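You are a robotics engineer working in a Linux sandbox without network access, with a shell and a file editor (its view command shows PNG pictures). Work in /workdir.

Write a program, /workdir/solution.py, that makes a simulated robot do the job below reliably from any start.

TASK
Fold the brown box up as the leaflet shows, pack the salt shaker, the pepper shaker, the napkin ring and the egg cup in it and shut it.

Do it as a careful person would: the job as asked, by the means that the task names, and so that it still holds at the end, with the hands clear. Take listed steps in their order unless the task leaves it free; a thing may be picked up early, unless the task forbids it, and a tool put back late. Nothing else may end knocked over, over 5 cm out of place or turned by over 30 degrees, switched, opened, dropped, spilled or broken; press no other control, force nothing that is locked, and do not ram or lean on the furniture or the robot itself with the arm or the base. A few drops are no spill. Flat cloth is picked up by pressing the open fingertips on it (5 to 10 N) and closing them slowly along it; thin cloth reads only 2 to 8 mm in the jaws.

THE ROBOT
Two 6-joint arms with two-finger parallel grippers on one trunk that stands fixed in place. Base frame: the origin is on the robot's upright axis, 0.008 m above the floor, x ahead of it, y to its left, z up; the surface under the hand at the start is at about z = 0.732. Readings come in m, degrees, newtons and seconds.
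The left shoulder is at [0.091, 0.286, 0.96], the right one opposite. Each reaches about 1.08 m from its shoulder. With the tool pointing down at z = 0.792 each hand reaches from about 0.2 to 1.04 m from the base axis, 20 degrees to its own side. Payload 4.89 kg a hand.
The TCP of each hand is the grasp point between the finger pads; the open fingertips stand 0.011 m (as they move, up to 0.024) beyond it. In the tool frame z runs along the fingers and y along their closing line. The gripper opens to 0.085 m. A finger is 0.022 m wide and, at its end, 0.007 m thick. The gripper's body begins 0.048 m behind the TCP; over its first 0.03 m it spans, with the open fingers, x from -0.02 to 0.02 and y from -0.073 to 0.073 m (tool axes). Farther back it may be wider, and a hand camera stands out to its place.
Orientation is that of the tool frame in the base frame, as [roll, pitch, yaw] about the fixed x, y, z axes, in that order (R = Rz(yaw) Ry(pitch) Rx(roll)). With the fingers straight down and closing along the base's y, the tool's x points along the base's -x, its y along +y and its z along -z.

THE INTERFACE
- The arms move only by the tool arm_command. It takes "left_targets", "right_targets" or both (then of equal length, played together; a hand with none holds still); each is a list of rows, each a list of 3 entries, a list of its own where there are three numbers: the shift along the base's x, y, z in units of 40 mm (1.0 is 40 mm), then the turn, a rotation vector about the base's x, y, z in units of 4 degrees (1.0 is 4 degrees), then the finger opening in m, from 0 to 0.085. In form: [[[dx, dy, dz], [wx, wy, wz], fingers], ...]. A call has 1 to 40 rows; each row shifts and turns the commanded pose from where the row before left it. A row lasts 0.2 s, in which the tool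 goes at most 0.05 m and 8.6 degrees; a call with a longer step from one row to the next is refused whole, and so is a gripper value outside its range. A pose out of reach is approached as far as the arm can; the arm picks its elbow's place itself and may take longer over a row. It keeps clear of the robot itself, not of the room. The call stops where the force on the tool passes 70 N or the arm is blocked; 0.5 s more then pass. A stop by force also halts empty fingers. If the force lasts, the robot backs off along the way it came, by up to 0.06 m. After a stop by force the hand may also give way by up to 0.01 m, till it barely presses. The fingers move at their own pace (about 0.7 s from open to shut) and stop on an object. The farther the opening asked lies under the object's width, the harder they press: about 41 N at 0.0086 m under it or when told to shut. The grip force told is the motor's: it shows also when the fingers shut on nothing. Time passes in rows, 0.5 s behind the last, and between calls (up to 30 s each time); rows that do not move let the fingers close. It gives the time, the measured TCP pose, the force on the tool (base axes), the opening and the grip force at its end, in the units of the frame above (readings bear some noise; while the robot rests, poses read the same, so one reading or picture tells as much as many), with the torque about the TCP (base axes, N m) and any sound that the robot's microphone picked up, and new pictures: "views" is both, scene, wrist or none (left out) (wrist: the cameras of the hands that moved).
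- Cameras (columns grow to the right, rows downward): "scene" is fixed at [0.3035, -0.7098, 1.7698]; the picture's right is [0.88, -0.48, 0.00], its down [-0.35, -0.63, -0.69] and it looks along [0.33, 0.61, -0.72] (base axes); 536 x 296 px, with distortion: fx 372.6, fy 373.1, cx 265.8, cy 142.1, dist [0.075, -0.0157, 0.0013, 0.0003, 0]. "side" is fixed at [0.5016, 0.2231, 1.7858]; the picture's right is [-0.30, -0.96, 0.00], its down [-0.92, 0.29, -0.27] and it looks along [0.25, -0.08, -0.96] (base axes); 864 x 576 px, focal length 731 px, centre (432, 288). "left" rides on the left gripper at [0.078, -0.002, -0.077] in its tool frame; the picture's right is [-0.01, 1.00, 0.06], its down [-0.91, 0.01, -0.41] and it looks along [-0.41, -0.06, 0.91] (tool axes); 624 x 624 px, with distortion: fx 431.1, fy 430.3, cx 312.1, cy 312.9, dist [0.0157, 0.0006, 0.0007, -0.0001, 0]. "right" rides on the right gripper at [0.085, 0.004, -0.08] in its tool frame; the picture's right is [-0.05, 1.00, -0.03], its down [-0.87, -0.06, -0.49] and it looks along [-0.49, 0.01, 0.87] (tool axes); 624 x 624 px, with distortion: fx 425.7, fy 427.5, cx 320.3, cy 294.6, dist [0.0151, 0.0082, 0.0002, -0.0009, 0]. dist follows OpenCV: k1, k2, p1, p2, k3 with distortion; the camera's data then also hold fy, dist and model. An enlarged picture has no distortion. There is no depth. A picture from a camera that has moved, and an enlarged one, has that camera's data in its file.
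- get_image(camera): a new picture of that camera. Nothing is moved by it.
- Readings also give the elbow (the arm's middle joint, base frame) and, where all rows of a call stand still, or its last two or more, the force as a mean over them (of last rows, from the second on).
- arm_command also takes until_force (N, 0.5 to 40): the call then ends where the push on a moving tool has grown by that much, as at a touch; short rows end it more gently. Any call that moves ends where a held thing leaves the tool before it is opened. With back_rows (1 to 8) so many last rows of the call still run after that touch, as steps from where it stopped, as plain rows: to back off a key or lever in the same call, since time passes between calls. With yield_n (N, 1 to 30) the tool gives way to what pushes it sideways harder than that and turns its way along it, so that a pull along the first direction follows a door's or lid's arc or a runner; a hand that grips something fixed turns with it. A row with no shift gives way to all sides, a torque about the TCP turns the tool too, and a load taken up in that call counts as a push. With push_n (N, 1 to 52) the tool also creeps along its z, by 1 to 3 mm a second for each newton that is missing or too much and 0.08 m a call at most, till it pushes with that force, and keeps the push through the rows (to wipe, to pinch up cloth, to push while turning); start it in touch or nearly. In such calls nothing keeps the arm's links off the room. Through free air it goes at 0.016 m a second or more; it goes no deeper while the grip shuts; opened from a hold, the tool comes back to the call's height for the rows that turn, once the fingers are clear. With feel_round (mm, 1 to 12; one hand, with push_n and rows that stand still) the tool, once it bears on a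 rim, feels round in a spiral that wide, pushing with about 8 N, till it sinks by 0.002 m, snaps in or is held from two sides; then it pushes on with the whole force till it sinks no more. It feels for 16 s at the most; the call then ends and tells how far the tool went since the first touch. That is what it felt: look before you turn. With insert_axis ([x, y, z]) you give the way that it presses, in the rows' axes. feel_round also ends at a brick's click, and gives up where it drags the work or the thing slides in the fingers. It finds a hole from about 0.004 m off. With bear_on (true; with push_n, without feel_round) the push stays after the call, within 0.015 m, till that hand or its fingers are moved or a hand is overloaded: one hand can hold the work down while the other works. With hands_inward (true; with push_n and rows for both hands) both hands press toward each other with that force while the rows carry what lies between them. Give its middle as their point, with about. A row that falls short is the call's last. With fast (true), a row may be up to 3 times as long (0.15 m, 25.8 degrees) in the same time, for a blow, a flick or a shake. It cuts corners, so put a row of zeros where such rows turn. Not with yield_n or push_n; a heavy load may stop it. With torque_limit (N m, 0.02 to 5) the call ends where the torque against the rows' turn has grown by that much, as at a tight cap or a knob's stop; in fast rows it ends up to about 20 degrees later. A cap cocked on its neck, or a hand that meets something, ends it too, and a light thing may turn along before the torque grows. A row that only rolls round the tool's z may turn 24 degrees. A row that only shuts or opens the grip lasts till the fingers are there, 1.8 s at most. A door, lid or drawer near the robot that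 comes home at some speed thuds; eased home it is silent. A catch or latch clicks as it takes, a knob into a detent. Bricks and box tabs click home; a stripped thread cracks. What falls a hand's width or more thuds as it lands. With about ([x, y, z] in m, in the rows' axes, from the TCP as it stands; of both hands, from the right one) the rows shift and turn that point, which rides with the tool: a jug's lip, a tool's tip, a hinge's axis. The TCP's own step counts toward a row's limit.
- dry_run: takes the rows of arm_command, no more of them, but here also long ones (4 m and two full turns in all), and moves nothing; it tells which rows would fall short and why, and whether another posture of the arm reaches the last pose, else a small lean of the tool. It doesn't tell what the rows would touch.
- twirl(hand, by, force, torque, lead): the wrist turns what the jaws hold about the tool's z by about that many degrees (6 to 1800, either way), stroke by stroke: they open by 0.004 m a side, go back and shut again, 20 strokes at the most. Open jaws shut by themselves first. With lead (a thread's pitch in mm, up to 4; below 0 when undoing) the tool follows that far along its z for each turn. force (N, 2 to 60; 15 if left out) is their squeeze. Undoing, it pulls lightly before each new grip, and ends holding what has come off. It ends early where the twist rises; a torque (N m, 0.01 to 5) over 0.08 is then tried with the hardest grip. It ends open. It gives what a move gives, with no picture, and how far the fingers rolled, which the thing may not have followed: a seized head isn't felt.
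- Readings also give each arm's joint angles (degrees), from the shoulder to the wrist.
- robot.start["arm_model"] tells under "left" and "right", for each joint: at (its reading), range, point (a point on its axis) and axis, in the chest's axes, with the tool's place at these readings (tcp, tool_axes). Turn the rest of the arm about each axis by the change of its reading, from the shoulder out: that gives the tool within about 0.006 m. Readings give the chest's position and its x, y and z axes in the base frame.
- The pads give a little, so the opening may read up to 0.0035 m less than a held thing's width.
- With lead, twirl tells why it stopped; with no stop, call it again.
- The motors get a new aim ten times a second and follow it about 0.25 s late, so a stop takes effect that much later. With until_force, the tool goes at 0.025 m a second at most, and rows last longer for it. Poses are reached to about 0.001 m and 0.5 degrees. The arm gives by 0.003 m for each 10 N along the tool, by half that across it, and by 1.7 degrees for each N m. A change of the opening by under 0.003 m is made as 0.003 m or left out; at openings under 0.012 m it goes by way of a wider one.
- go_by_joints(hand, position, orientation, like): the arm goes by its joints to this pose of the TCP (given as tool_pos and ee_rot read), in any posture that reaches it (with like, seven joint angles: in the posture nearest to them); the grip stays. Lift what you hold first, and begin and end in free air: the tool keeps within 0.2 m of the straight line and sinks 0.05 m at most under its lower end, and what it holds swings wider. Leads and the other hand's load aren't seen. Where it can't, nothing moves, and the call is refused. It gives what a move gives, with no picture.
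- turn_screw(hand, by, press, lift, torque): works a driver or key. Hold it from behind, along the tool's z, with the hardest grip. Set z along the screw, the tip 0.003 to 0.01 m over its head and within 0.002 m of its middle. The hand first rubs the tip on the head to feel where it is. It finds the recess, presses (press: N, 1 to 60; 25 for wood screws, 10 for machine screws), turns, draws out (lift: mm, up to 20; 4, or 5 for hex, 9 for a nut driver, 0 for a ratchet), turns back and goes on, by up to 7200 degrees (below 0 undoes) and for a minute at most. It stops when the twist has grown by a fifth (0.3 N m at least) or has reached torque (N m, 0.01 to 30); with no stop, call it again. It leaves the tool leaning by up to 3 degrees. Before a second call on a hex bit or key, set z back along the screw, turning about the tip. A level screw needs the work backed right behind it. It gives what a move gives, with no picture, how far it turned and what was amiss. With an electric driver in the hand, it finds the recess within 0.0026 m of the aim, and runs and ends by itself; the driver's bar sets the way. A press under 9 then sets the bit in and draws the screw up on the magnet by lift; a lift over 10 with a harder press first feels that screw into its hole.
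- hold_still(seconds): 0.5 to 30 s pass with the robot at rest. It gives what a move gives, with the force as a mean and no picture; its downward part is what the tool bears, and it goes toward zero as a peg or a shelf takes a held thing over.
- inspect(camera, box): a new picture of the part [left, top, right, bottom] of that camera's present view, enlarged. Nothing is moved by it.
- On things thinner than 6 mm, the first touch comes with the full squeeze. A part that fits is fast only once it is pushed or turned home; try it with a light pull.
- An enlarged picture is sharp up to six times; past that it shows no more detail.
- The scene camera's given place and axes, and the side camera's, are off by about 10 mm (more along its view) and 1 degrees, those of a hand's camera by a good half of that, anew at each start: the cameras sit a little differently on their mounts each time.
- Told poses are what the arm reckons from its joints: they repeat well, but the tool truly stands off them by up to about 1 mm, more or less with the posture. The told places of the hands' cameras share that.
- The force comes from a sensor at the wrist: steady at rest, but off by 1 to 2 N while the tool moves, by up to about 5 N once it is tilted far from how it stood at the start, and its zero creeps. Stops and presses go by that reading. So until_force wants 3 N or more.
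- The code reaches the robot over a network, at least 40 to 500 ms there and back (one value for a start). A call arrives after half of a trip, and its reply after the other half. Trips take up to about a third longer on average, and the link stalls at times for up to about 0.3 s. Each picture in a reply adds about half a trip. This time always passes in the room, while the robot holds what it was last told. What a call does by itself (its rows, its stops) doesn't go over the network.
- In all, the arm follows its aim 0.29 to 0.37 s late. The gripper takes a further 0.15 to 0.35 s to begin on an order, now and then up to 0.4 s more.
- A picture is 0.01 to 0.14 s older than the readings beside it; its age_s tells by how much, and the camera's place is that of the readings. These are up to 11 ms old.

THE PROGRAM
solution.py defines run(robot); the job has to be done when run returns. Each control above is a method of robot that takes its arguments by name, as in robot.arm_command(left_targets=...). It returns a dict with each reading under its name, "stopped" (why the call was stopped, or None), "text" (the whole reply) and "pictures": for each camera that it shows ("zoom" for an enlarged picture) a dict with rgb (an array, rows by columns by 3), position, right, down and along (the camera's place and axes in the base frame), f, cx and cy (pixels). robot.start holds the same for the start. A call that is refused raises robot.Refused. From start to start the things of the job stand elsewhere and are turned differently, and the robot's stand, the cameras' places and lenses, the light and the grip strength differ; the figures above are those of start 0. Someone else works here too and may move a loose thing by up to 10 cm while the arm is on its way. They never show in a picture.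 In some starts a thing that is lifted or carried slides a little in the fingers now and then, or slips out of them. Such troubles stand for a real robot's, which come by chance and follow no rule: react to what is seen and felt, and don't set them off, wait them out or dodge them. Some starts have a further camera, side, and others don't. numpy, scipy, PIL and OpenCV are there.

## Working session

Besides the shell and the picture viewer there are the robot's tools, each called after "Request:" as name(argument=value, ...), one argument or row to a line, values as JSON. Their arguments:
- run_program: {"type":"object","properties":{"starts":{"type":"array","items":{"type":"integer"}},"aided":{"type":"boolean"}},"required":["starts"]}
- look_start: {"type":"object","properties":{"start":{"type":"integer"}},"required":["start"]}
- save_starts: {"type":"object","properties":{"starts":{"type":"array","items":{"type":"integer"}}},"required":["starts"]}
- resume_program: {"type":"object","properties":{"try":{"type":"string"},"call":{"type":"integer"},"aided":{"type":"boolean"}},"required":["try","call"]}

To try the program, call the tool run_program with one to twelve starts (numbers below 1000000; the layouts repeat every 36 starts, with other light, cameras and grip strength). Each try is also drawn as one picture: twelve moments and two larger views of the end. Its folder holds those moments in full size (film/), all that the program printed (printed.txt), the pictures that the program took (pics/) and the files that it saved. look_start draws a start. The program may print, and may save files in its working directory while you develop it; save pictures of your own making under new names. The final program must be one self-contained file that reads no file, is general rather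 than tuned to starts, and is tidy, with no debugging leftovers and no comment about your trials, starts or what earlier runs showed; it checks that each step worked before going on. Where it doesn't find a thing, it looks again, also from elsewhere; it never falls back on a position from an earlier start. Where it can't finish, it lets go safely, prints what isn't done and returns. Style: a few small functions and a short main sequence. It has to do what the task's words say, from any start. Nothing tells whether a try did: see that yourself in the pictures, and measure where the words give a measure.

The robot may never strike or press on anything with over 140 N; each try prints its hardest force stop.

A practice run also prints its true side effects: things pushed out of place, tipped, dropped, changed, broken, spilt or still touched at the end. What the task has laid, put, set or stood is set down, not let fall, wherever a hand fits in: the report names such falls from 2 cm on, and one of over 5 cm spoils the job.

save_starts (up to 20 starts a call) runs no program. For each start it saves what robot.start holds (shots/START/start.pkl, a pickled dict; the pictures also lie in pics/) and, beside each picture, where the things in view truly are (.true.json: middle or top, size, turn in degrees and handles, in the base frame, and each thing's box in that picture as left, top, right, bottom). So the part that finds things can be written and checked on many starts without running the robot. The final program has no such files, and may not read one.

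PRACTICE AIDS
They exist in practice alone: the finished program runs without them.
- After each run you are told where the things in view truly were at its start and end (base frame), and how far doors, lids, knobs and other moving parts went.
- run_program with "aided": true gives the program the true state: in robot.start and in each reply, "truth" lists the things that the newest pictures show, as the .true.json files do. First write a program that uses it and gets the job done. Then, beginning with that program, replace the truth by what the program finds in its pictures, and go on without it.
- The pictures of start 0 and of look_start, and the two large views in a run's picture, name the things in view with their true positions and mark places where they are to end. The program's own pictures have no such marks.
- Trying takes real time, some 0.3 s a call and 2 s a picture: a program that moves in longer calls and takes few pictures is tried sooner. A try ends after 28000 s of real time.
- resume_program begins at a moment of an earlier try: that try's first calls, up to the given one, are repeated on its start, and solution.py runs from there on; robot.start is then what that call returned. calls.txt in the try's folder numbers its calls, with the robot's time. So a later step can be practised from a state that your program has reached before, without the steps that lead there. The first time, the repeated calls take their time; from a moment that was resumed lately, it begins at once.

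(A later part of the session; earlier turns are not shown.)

View /workdir/dev/side0.png

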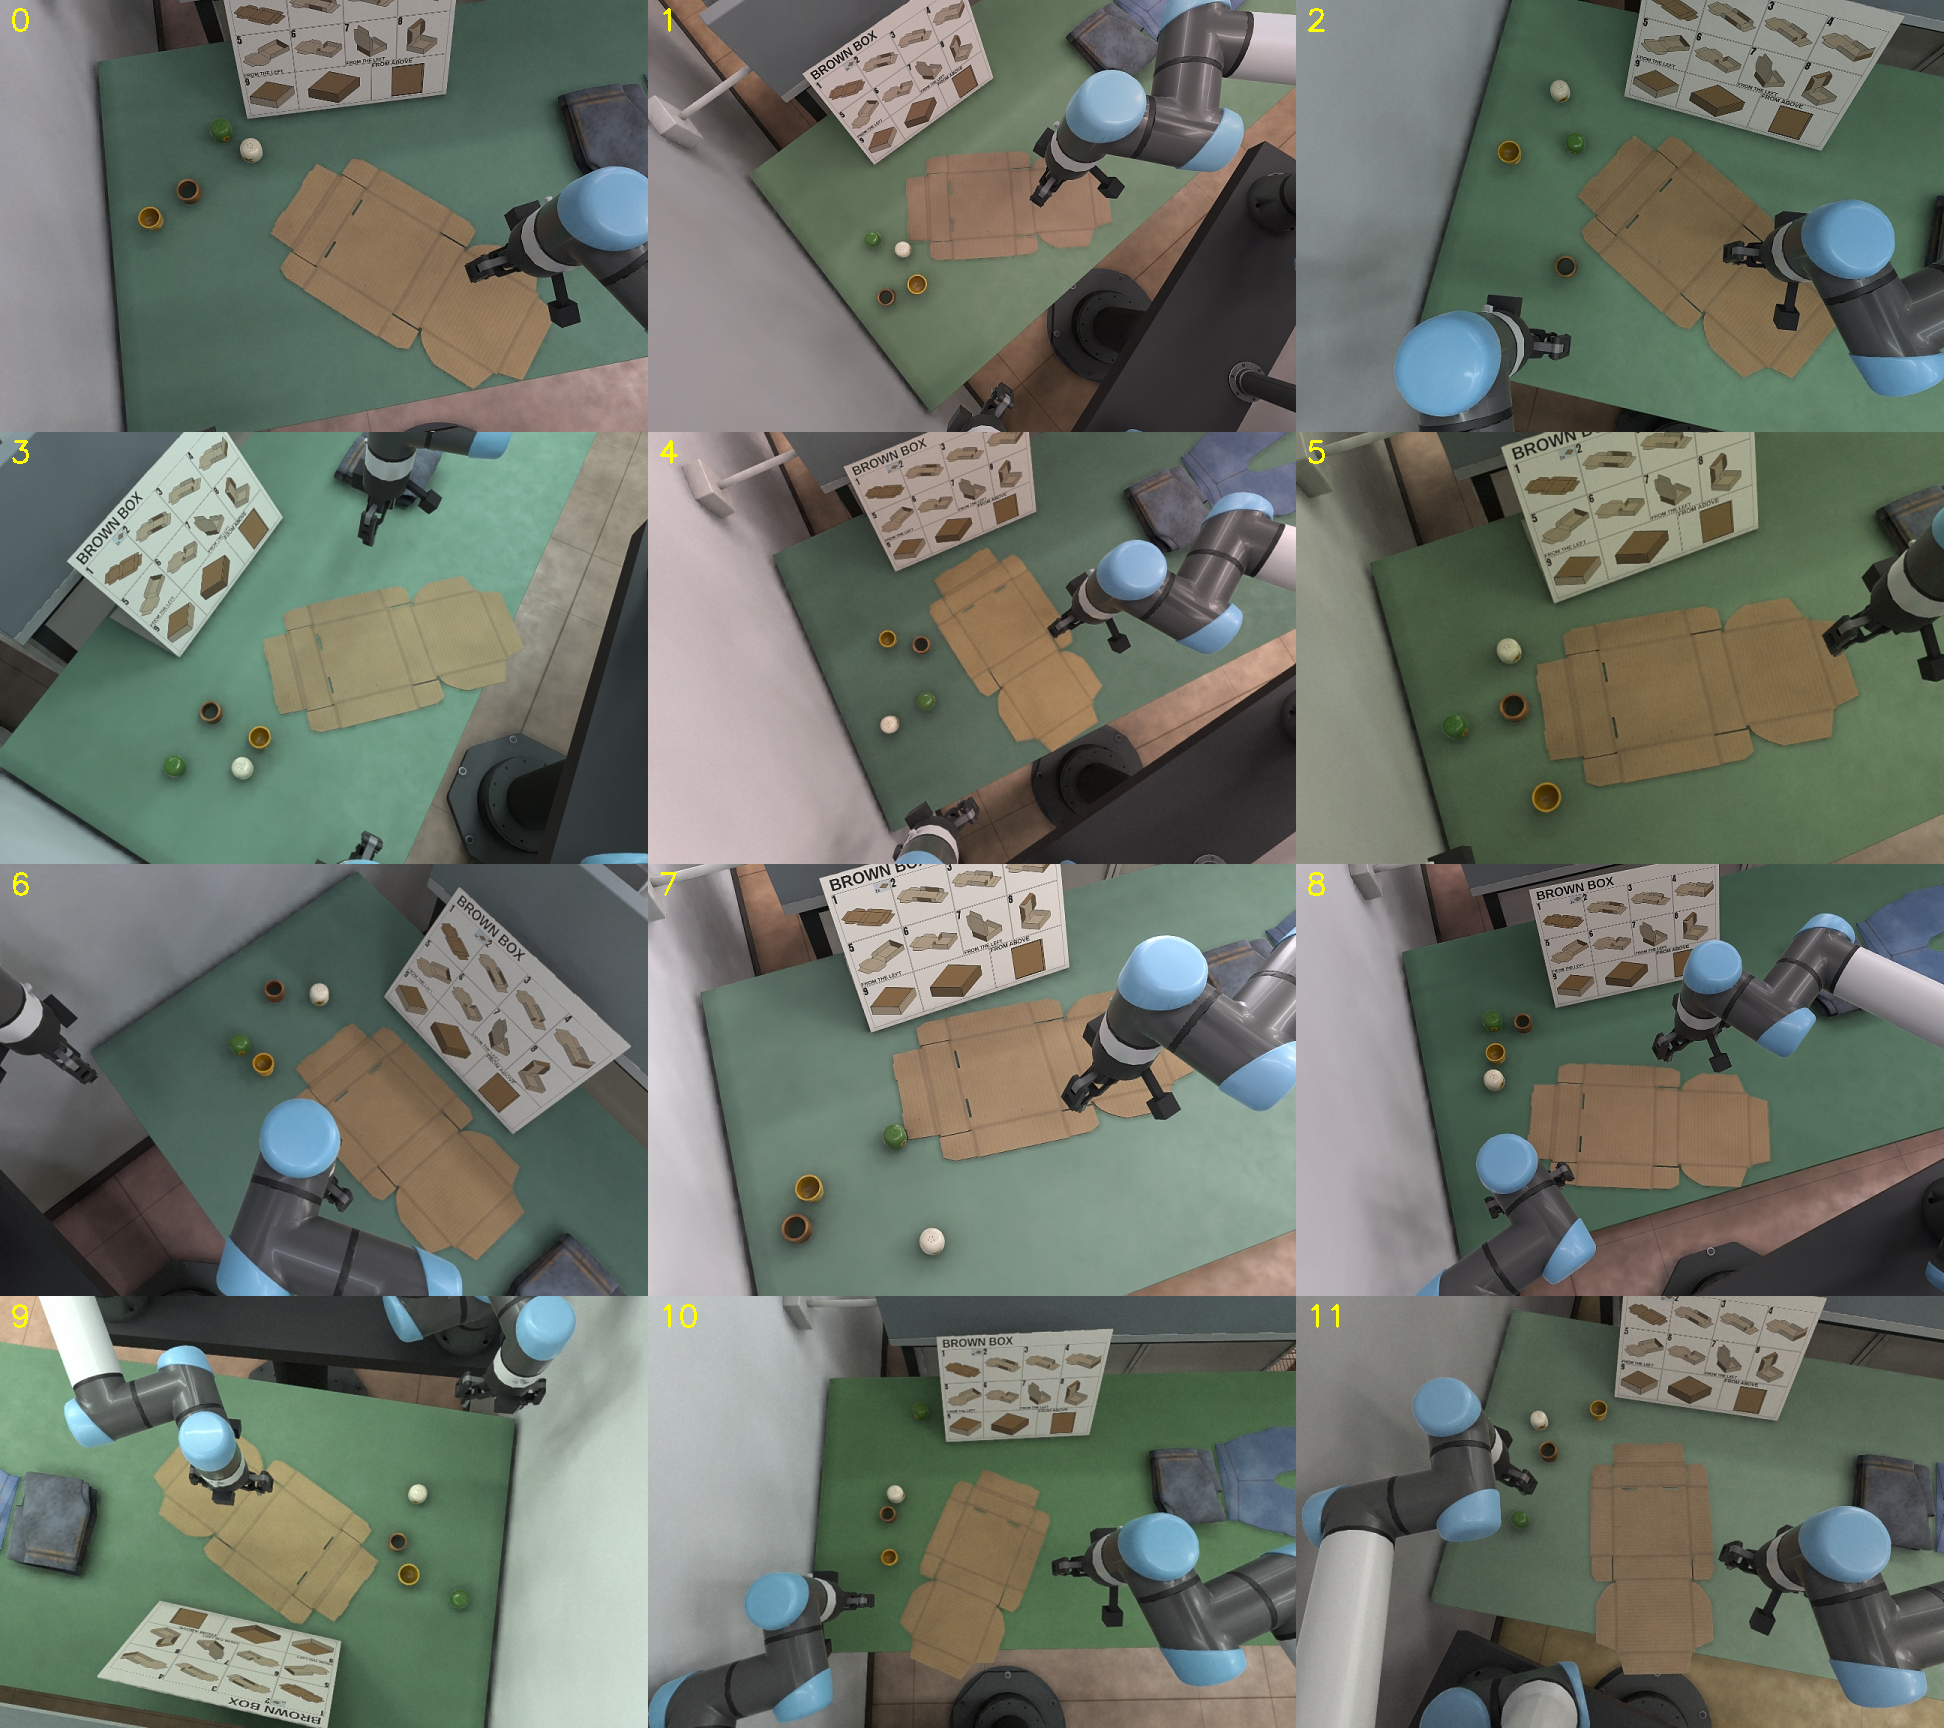

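View /workdir/dev/side1.png

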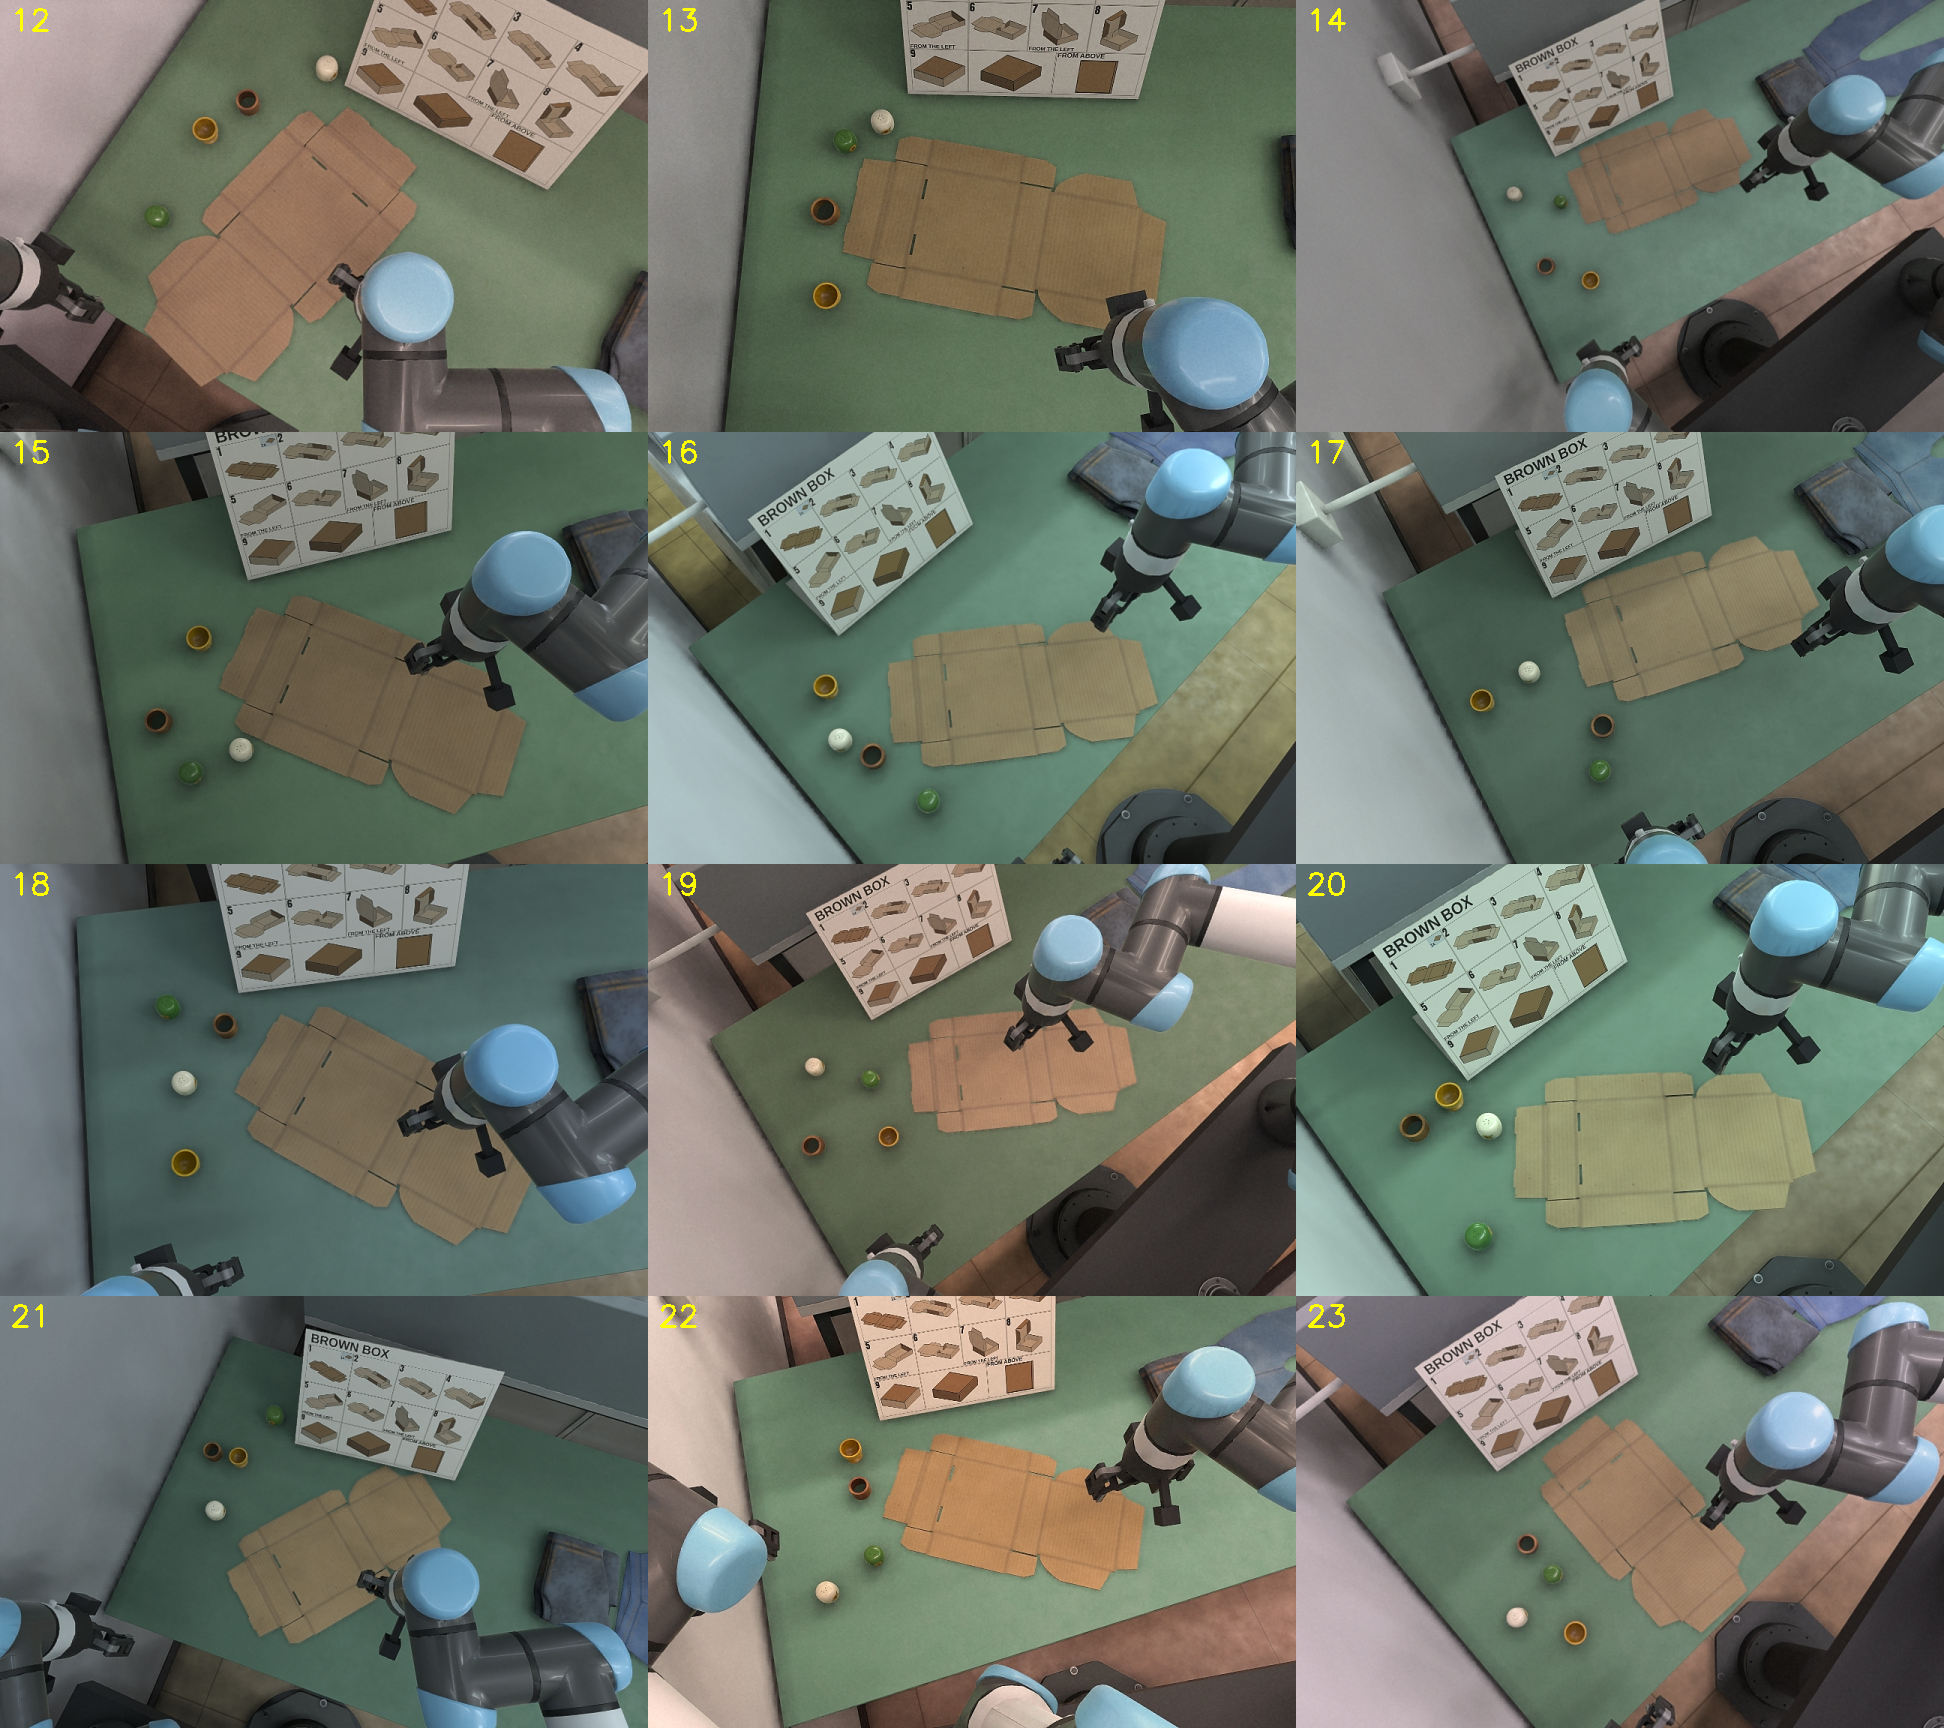

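View /workdir/dev/side2.png

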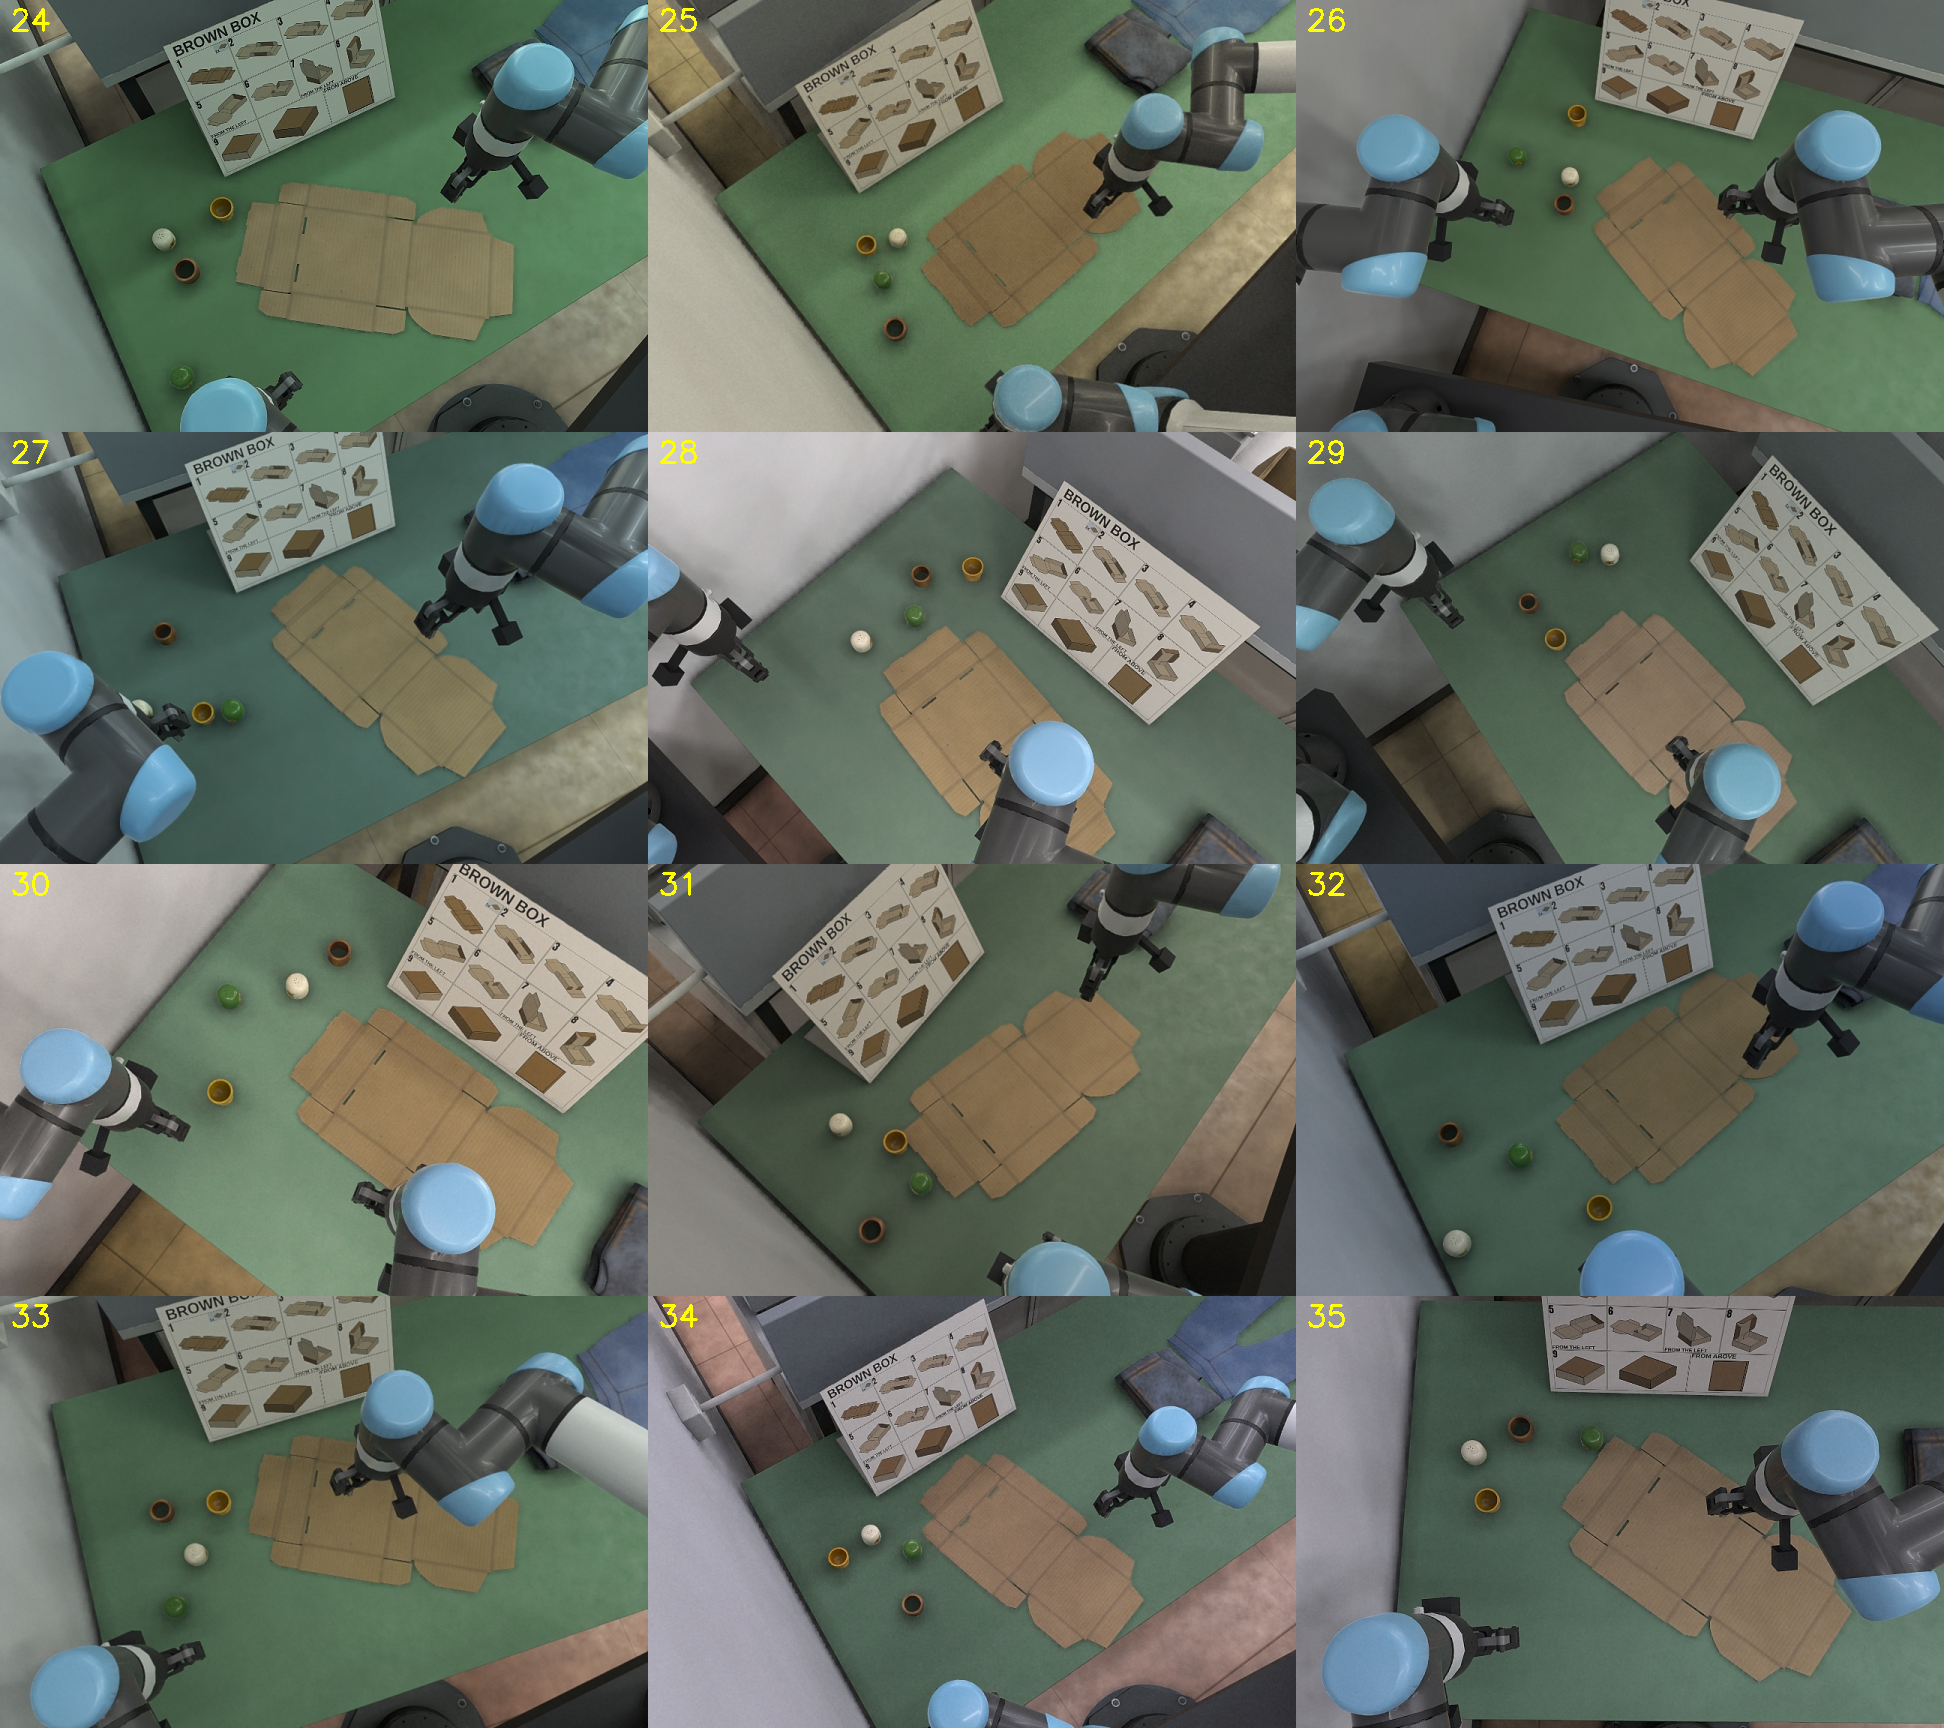

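```bash
cd /workdir; cat > solution.py <<'E'
import numpy as np, cv2, pickle, sys, os
def run(robot):
    print(robot.start.get('truth'))
    out={}
    k=4/3
    for n,b in dict(leaf=[260,0,640,240],blank=[300,200,770,490],b1=[310,240,540,480],b2=[520,210,760,450]).items():
        r=robot.inspect(camera='side',box=b)
        out[n]=r['pictures']['zoom']
        print(r['text'], r['pictures']['zoom']['rgb'].shape)
    pickle.dump(out,open('zooms.pkl','wb'))
E
```

```text
(no output)
```

Request:
run_program(
  starts=[5],
  aided=true,
)

```text
start 5: the program ran to its end; ended at 1 s after 4 calls; force stops 0; side effects: none; picture: runs/003_start5/film.png
truly, at the start (base frame, m): brown box middle [0.648, 0.269, 0.746], turned 170.0 degrees; salt shaker middle [0.802, 0.488, 0.763], turned -60.0 degrees; brown box inside top [0.648, 0.268, 0.747], turned 170.0 degrees; pepper shaker middle [0.702, 0.611, 0.763], turned 131.0 degrees; napkin ring middle [0.701, 0.508, 0.758], turned -49.0 degrees; egg cup middle [0.537, 0.498, 0.763], turned 115.0 degrees; brown box lid middle [0.612, 0.051, 0.746], turned to 0.0 degrees (shut 90.0, open 0.0); brown box right lid wing middle [0.505, 0.065, 0.746], turned to 0.0 degrees (shut 90.0, open 0.0); brown box lid flap middle [0.595, -0.051, 0.746], turned to 0.0 degrees (shut 90.0, open 0.0); brown box back wall middle [0.63, 0.158, 0.746], turned to -0.0 degrees (shut 90.0, open 0.0); brown box left lid wing middle [0.717, 0.03, 0.746], turned to 0.0 degrees (shut 90.0, open 0.0); brown box right back ear middle [0.513, 0.178, 0.746], turned to 0.0 degrees (shut 90.0, open 0.0); brown box left back ear middle [0.746, 0.139, 0.746], turned to 0.0 degrees (shut 90.0, open 0.0); brown box right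 front ear middle [0.551, 0.4, 0.746], turned to -0.0 degrees (shut 90.0, open 0.0); brown box right side middle [0.532, 0.289, 0.746], turned to 0.0 degrees (shut 90.0, open 0.0); brown box left side middle [0.765, 0.25, 0.746], turned to 0.0 degrees (shut 90.0, open 0.0)
truly, at the end (base frame, m): brown box middle [0.648, 0.269, 0.746], turned 170.0 degrees; salt shaker middle [0.802, 0.488, 0.763], turned -60.0 degrees; brown box inside top [0.648, 0.268, 0.747], turned 170.0 degrees; pepper shaker middle [0.702, 0.611, 0.763], turned 131.0 degrees; napkin ring middle [0.701, 0.508, 0.758], turned -49.0 degrees; egg cup middle [0.537, 0.498, 0.763], turned 115.0 degrees; brown box lid middle [0.612, 0.051, 0.746], turned to 0.0 degrees (shut 90.0, open 0.0); brown box right lid wing middle [0.505, 0.065, 0.746], turned to 0.0 degrees (shut 90.0, open 0.0); brown box lid flap middle [0.595, -0.051, 0.746], turned to 0.0 degrees (shut 90.0, open 0.0); brown box back wall middle [0.63, 0.158, 0.746], turned to -0.0 degrees (shut 90.0, open 0.0); brown box left lid wing middle [0.717, 0.03, 0.746], turned to 0.0 degrees (shut 90.0, open 0.0); brown box right back ear middle [0.513, 0.178, 0.746], turned to 0.0 degrees (shut 90.0, open 0.0); brown box left back ear middle [0.746, 0.139, 0.746], turned to 0.0 degrees (shut 90.0, open 0.0); brown box right front ear middle [0.551, 0.4, 0.746], turned to -0.0 degrees (shut 90.0, open 0.0); brown box right side middle [0.532, 0.289, 0.746], turned to 0.0 degrees (shut 90.0, open 0.0); brown box left side middle [0.765, 0.25, 0.746], turned to 0.0 degrees (shut 90.0, open 0.0)
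truly, parts that move: brown box lid turns from 90 (shut) to 0 (open) degrees: 0 at the start, 0 to 0 on the way, 0 at the end; brown box right lid wing turns from 90 (shut) to 0 (open) degrees: 0 at the start, 0 to 0 on the way, 0 at the end; brown box lid flap turns from 90 (shut) to 0 (open) degrees: 0 at the start, 0 to 0 on the way, 0 at the end; brown box back wall turns from 90 (shut) to 0 (open) degrees: -0 at the start, -0 to -0 on the way, -0 at the end; brown box left lid wing turns from 90 (shut) to 0 (open) degrees: 0 at the start, 0 to 0 on the way, 0 at the end; brown box right back ear turns from 90 (shut) to 0 (open) degrees: 0 at the start, 0 to 0 on the way, 0 at the end; brown box left back ear turns from 90 (shut) to 0 (open) degrees: 0 at the start, 0 to 0 on the way, 0 at the end; brown box right front ear turns from 90 (shut) to 0 (open) degrees: -0 at the start, -0 to -0 on the way, -0 at the end
, 0.027], 'yaw': -49.0, 'tilt': 0, 'foot_top_z': [0.744, 0.771]}, {'name': 'egg cup', 'centre': [0.537, 0.498, 0.763], 'size': [0.045, 0.043, 0.037], 'yaw': 115.0, 'tilt': 0, 'foot_top_z': [0.744, 0.782]}, {'name': 'brown box lid', 'centre': [0.612, 0.051, 0.746], 'moves': 'turns', 'axis': [-0.99, 0.17, 0.0], 'pivot': [0.625, 0.132, 0.746], 'now': 0.0, 'shut_open': [90.0, 0.0]}, {'name': 'brown box right lid wing', 'centre': [0.505, 0.065, 0.746], 'handles': [[0.487, 0.056, 0.746]], 'moves': 'turns', 'axis': [0.17, 0.99, 0.0], 'pivot': [0.526, 0.065, 0.746], 'now': 0.0, 'shut_open': [90.0, 0.0]}, {'name': 'brown box lid flap', 'centre': [0.595, -0.051, 0.746], 'handles': [[0.592, -0.066, 0.746]], 'moves': 'turns', 'axis': [-0.99, 0.17, 0.0], 'pivot': [0.598, -0.029, 0.746], 'now': 0.0, 'shut_open': [90.0, 0.0]}, {'name': 'brown box back wall', 'centre':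 [0.63, 0.158, 0.746], 'moves': 'turns', 'axis': [-0.99, 0.17, 0.0], 'pivot': [0.634, 0.184, 0.746], 'now': -0.0, 'shut_open': [90.0, 0.0]}, {'name': 'brown box left lid wing', 'centre': [0.717, 0.03, 0.746], 'handles': [[0.732, 0.015, 0.746]], 'moves': 'turns', 'axis': [-0.17, -0.99, 0.0], 'pivot': [0.698, 0.037, 0.746], 'now': 0.0, 'shut_open': [90.0, 0.0]}, {'name': 'brown box right back ear', 'centre': [0.513, 0.178, 0.746], 'handles': [[0.514, 0.155, 0.746]], 'moves': 'turns', 'axis': [-0.99, 0.17, 0.0], 'pivot': [0.518, 0.207, 0.746], 'now': 0.0, 'shut_open': [90.0, 0.0]}, {'name': 'brown box left back ear', 'centre': [0.746, 0.139, 0.746], 'handles': [[0.732, 0.118, 0.746]], 'moves': 'turns', 'axis': [-0.99, 0.17, 0.0], 'pivot': [0.752, 0.168, 0.746], 'now': 0.0, 'shut_open': [90.0, 0.0]}, {'name': 'brown box right front ear', 'centre': [0.551, 0.4, 0.746], 'handles': [[0.559, 0.421, 0.746]], 'moves': 'turns', 'axis': [0.99, -0.17, 0.0], 'pivot': [0.545, 0.371, 0.746], 'now': -0.0, 'shut_open': [90.0, 0.0]}, {'name': 'brown box right side', 'centre': [0.532, 0.289, 0.746], 'moves': 'turns', 'axis': [0.17, 0.99, 0.0], 'pivot': [0.558, 0.284, 0.746], 'now': 0.0, 'shut_open': [90.0, 0.0]}, {'name': 'brown box left side', 'centre': [0.765, 0.25, 0.746], 'moves': 'turns', 'axis': [-0.17, -0.99, 0.0], 'pivot': [0.739, 0.254, 0.746], 'now': 0.0, 'shut_open': [90.0, 0.0]}]
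2.27 times; it has an f, cx and cy of its own (576, 864, 3)
1.84 times; it has an f, cx and cy of its own (576, 864, 3)
2.40 times; it has an f, cx and cy of its own (576, 864, 3)
2.40 times; it has an f, cx and cy of its own (576, 864, 3)
```

```bash
cd /workdir; ls -R runs/003_start5; cat runs/003_start5/calls.txt; python3 -c "
import pickle,cv2,numpy as np
z=pickle.load(open('runs/003_start5/zooms.pkl','rb'))
cv2.imwrite('dev/a.png',np.vstack([np.hstack([z['leaf']['rgb'],z['blank']['rgb']]),np.hstack([z['b1']['rgb'],z['b2']['rgb']])])[...,::-1])
"
```

```text
runs/003_start5:
calls.txt
film
film.png
pics
printed.txt
solution.py
zooms.pkl

runs/003_start5/film:
00_0s.png
01_0s.png
02_0s.png
03_0s.png
04_0s.png
05_0s.png
06_1s.png
07_1s.png
08_1s.png
09_1s.png
10_1s.png
11_1s.png

runs/003_start5/pics:
000_left.json
000_left.png
000_right.json
000_right.png
000_scene.json
000_scene.png
000_side.json
000_side.png
001_zoom.json
001_zoom.png
002_zoom.json
002_zoom.png
003_zoom.json
003_zoom.png
004_zoom.json
004_zoom.png
1 0.2 s inspect
2 0.5 s inspect
3 0.9 s inspect
4 1.2 s inspect
```

View /workdir/dev/a.png

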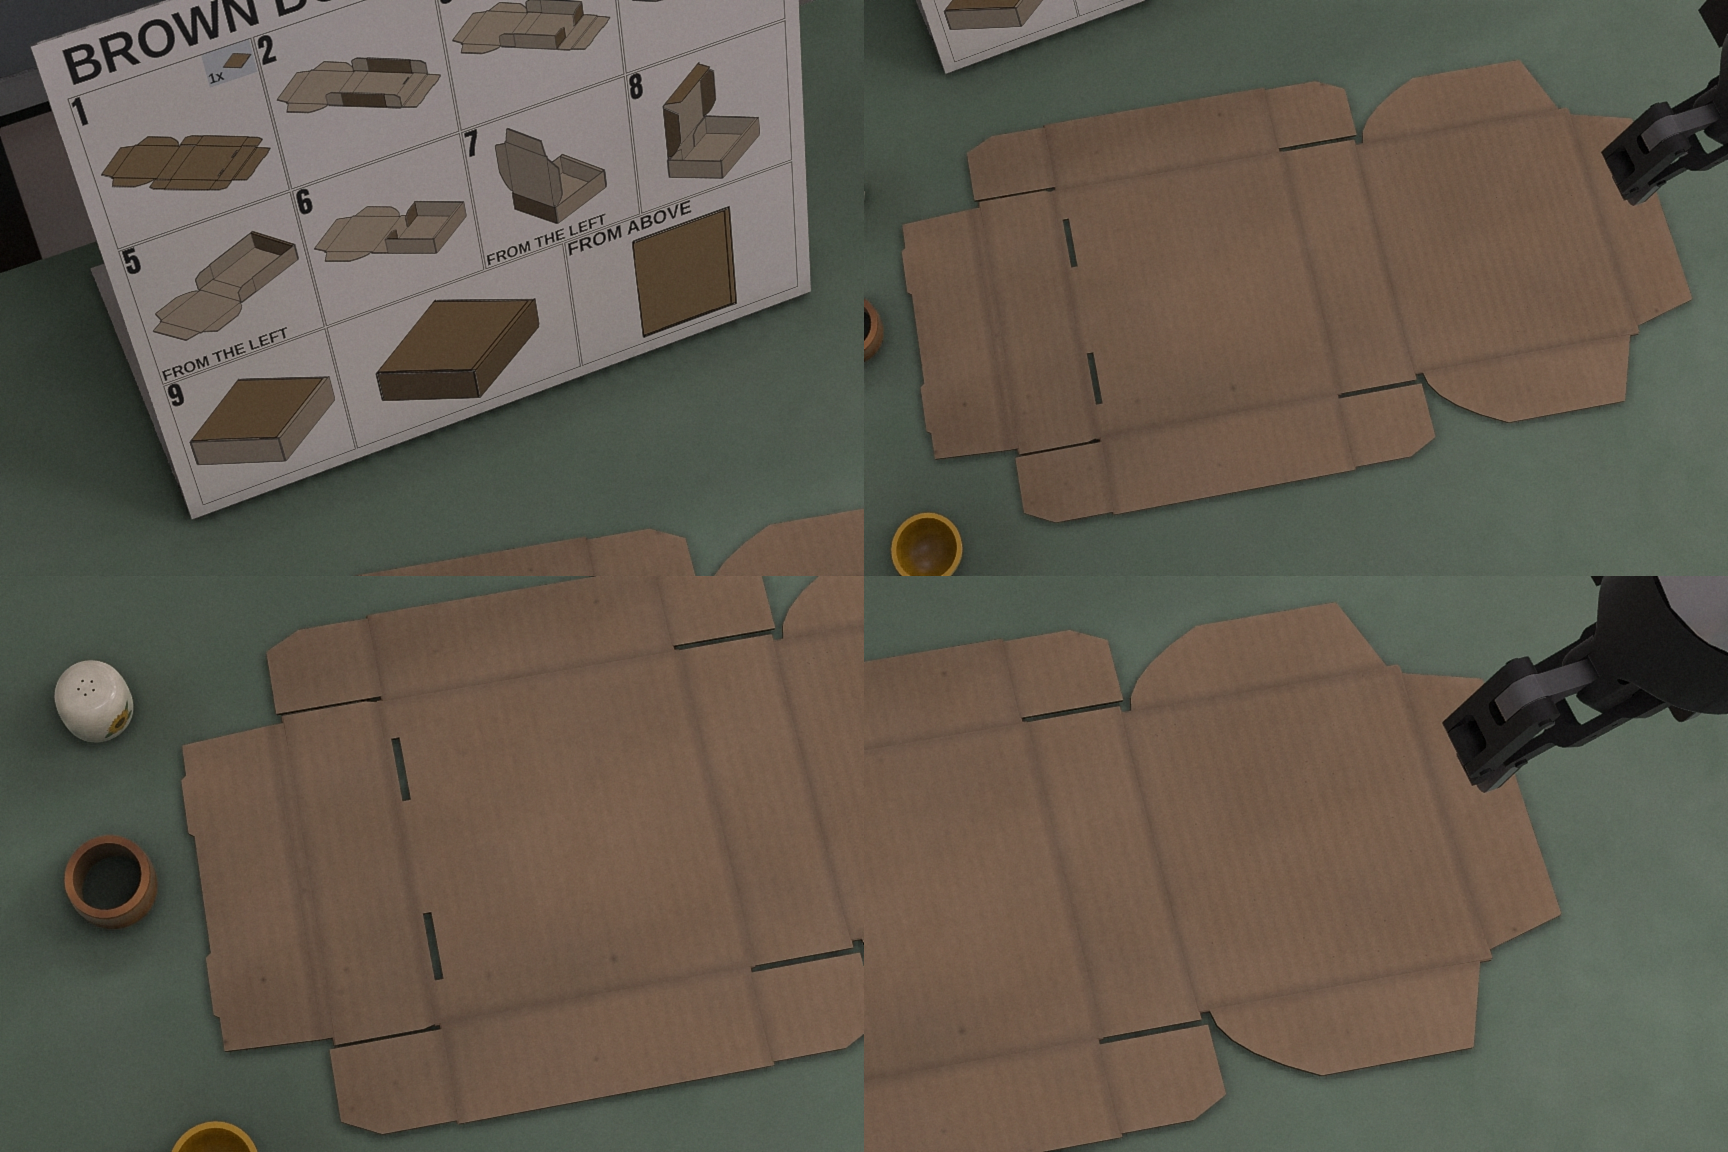

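```bash
cd /workdir; cat > solution.py <<'E'
import numpy as np, cv2, pickle, sys, os
def run(robot):
    out={}
    r=robot.arm_command(right_targets=[[[0,-1,0],[0,0,0],0.085]]*8)
    n=0
    for y in (60,150,240,300):
        for x in (460,580,690):
            r=robot.inspect(camera='side',box=[x,y,x+144,y+96])
            out['L%d'%n]=r['pictures']['zoom'];n+=1
    for y in (250,360,430):
        for x in (290,470):
            r=robot.inspect(camera='side',box=[x,y,x+216,y+144])
            out['B%d'%n]=r['pictures']['zoom'];n+=1
    out['truth']=robot.get_image(camera='side')['truth']
    pickle.dump(out,open('zooms.pkl','wb'))
    print(os.getcwd())
E
```

```text
(no output)
```

Request:
run_program(
  starts=[28],
  aided=true,
)

```text
start 28: the program ran to its end; ended at 8 s after 20 calls; force stops 0; side effects: none; picture: runs/004_start28/film.png
truly, at the start (base frame, m): brown box middle [0.624, 0.052, 0.743], turned 169.0 degrees; salt shaker middle [0.595, 0.341, 0.761], turned -135.0 degrees; brown box inside top [0.624, 0.05, 0.745], turned 169.0 degrees; pepper shaker middle [0.714, 0.292, 0.761], turned 70.0 degrees; napkin ring middle [0.799, 0.351, 0.755], turned -37.0 degrees; egg cup middle [0.884, 0.268, 0.761], turned 129.0 degrees; brown box lid middle [0.584, -0.166, 0.743], turned to 0.0 degrees (shut 90.0, open 0.0); brown box back wall middle [0.603, -0.059, 0.743], turned to -0.0 degrees (shut 90.0, open 0.0); brown box right lid wing middle [0.477, -0.149, 0.743], turned to 0.0 degrees (shut 90.0, open 0.0); brown box right back ear middle [0.488, -0.037, 0.743], turned to 0.0 degrees (shut 90.0, open 0.0); brown box lid flap middle [0.564, -0.267, 0.743], turned to 0.0 degrees (shut 90.0, open 0.0); brown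 box left lid wing middle [0.689, -0.189, 0.743], turned to 0.0 degrees (shut 90.0, open 0.0); brown box left back ear middle [0.72, -0.08, 0.743], turned to 0.0 degrees (shut 90.0, open 0.0); brown box right side middle [0.508, 0.074, 0.743], turned to 0.0 degrees (shut 90.0, open 0.0); brown box right front ear middle [0.529, 0.184, 0.743], turned to -0.0 degrees (shut 90.0, open 0.0); brown box left side middle [0.74, 0.03, 0.743], turned to 0.0 degrees (shut 90.0, open 0.0)
truly, at the end (base frame, m): brown box middle [0.624, 0.052, 0.743], turned 169.0 degrees; salt shaker middle [0.595, 0.341, 0.761], turned -135.0 degrees; brown box inside top [0.624, 0.05, 0.745], turned 169.0 degrees; pepper shaker middle [0.714, 0.292, 0.761], turned 70.0 degrees; napkin ring middle [0.799, 0.351, 0.755], turned -37.0 degrees; egg cup middle [0.884, 0.268, 0.761], turned 129.0 degrees; folded grey jeans middle [0.652, -0.494, 0.78], turned -92.0 degrees; folded grey jeans middle [0.658, -0.488, 0.754], turned -95.0 degrees; brown box lid flap middle [0.564, -0.267, 0.743], turned to 0.0 degrees (shut 90.0, open 0.0); brown box right front ear middle [0.529, 0.184, 0.743], turned to -0.0 degrees (shut 90.0, open 0.0); brown box lid middle [0.584, -0.166, 0.743], turned to 0.0 degrees (shut 90.0, open 0.0); brown box inner wall middle [0.656, 0.222, 0.743], turned to -0.0 degrees (shut 90.0, open 0.0); brown box left lid wing middle [0.689, -0.189, 0.743], turned to 0.0 degrees (shut 90.0, open 0.0); brown box wall top middle [0.651, 0.193, 0.743], turned to -0.0 degrees (shut 90.0, open 0.0); brown box right lid wing middle [0.477, -0.149, 0.743], turned to 0.0 degrees (shut 90.0, open 0.0); brown box front wall middle [0.645, 0.163, 0.743], turned to -0.0 degrees (shut 90.0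, open 0.0)
truly, parts that move: brown box lid turns from 90 (shut) to 0 (open) degrees: 0 at the start, 0 to 0 on the way, 0 at the end; brown box back wall turns from 90 (shut) to 0 (open) degrees: -0 at the start, -0 to -0 on the way, -0 at the end; brown box right lid wing turns from 90 (shut) to 0 (open) degrees: 0 at the start, 0 to 0 on the way, 0 at the end; brown box right back ear turns from 90 (shut) to 0 (open) degrees: 0 at the start, 0 to 0 on the way, 0 at the end; brown box lid flap turns from 90 (shut) to 0 (open) degrees: 0 at the start, 0 to 0 on the way, 0 at the end; brown box left lid wing turns from 90 (shut) to 0 (open) degrees: 0 at the start, 0 to 0 on the way, 0 at the end; brown box left back ear turns from 90 (shut) to 0 (open) degrees: 0 at the start, 0 to 0 on the way, 0 at the end; brown box right side turns from 90 (shut) to 0 (open) degrees: 0 at the start, 0 to 0 on the way, 0 at the end
/workdir/runs/004_start28
```

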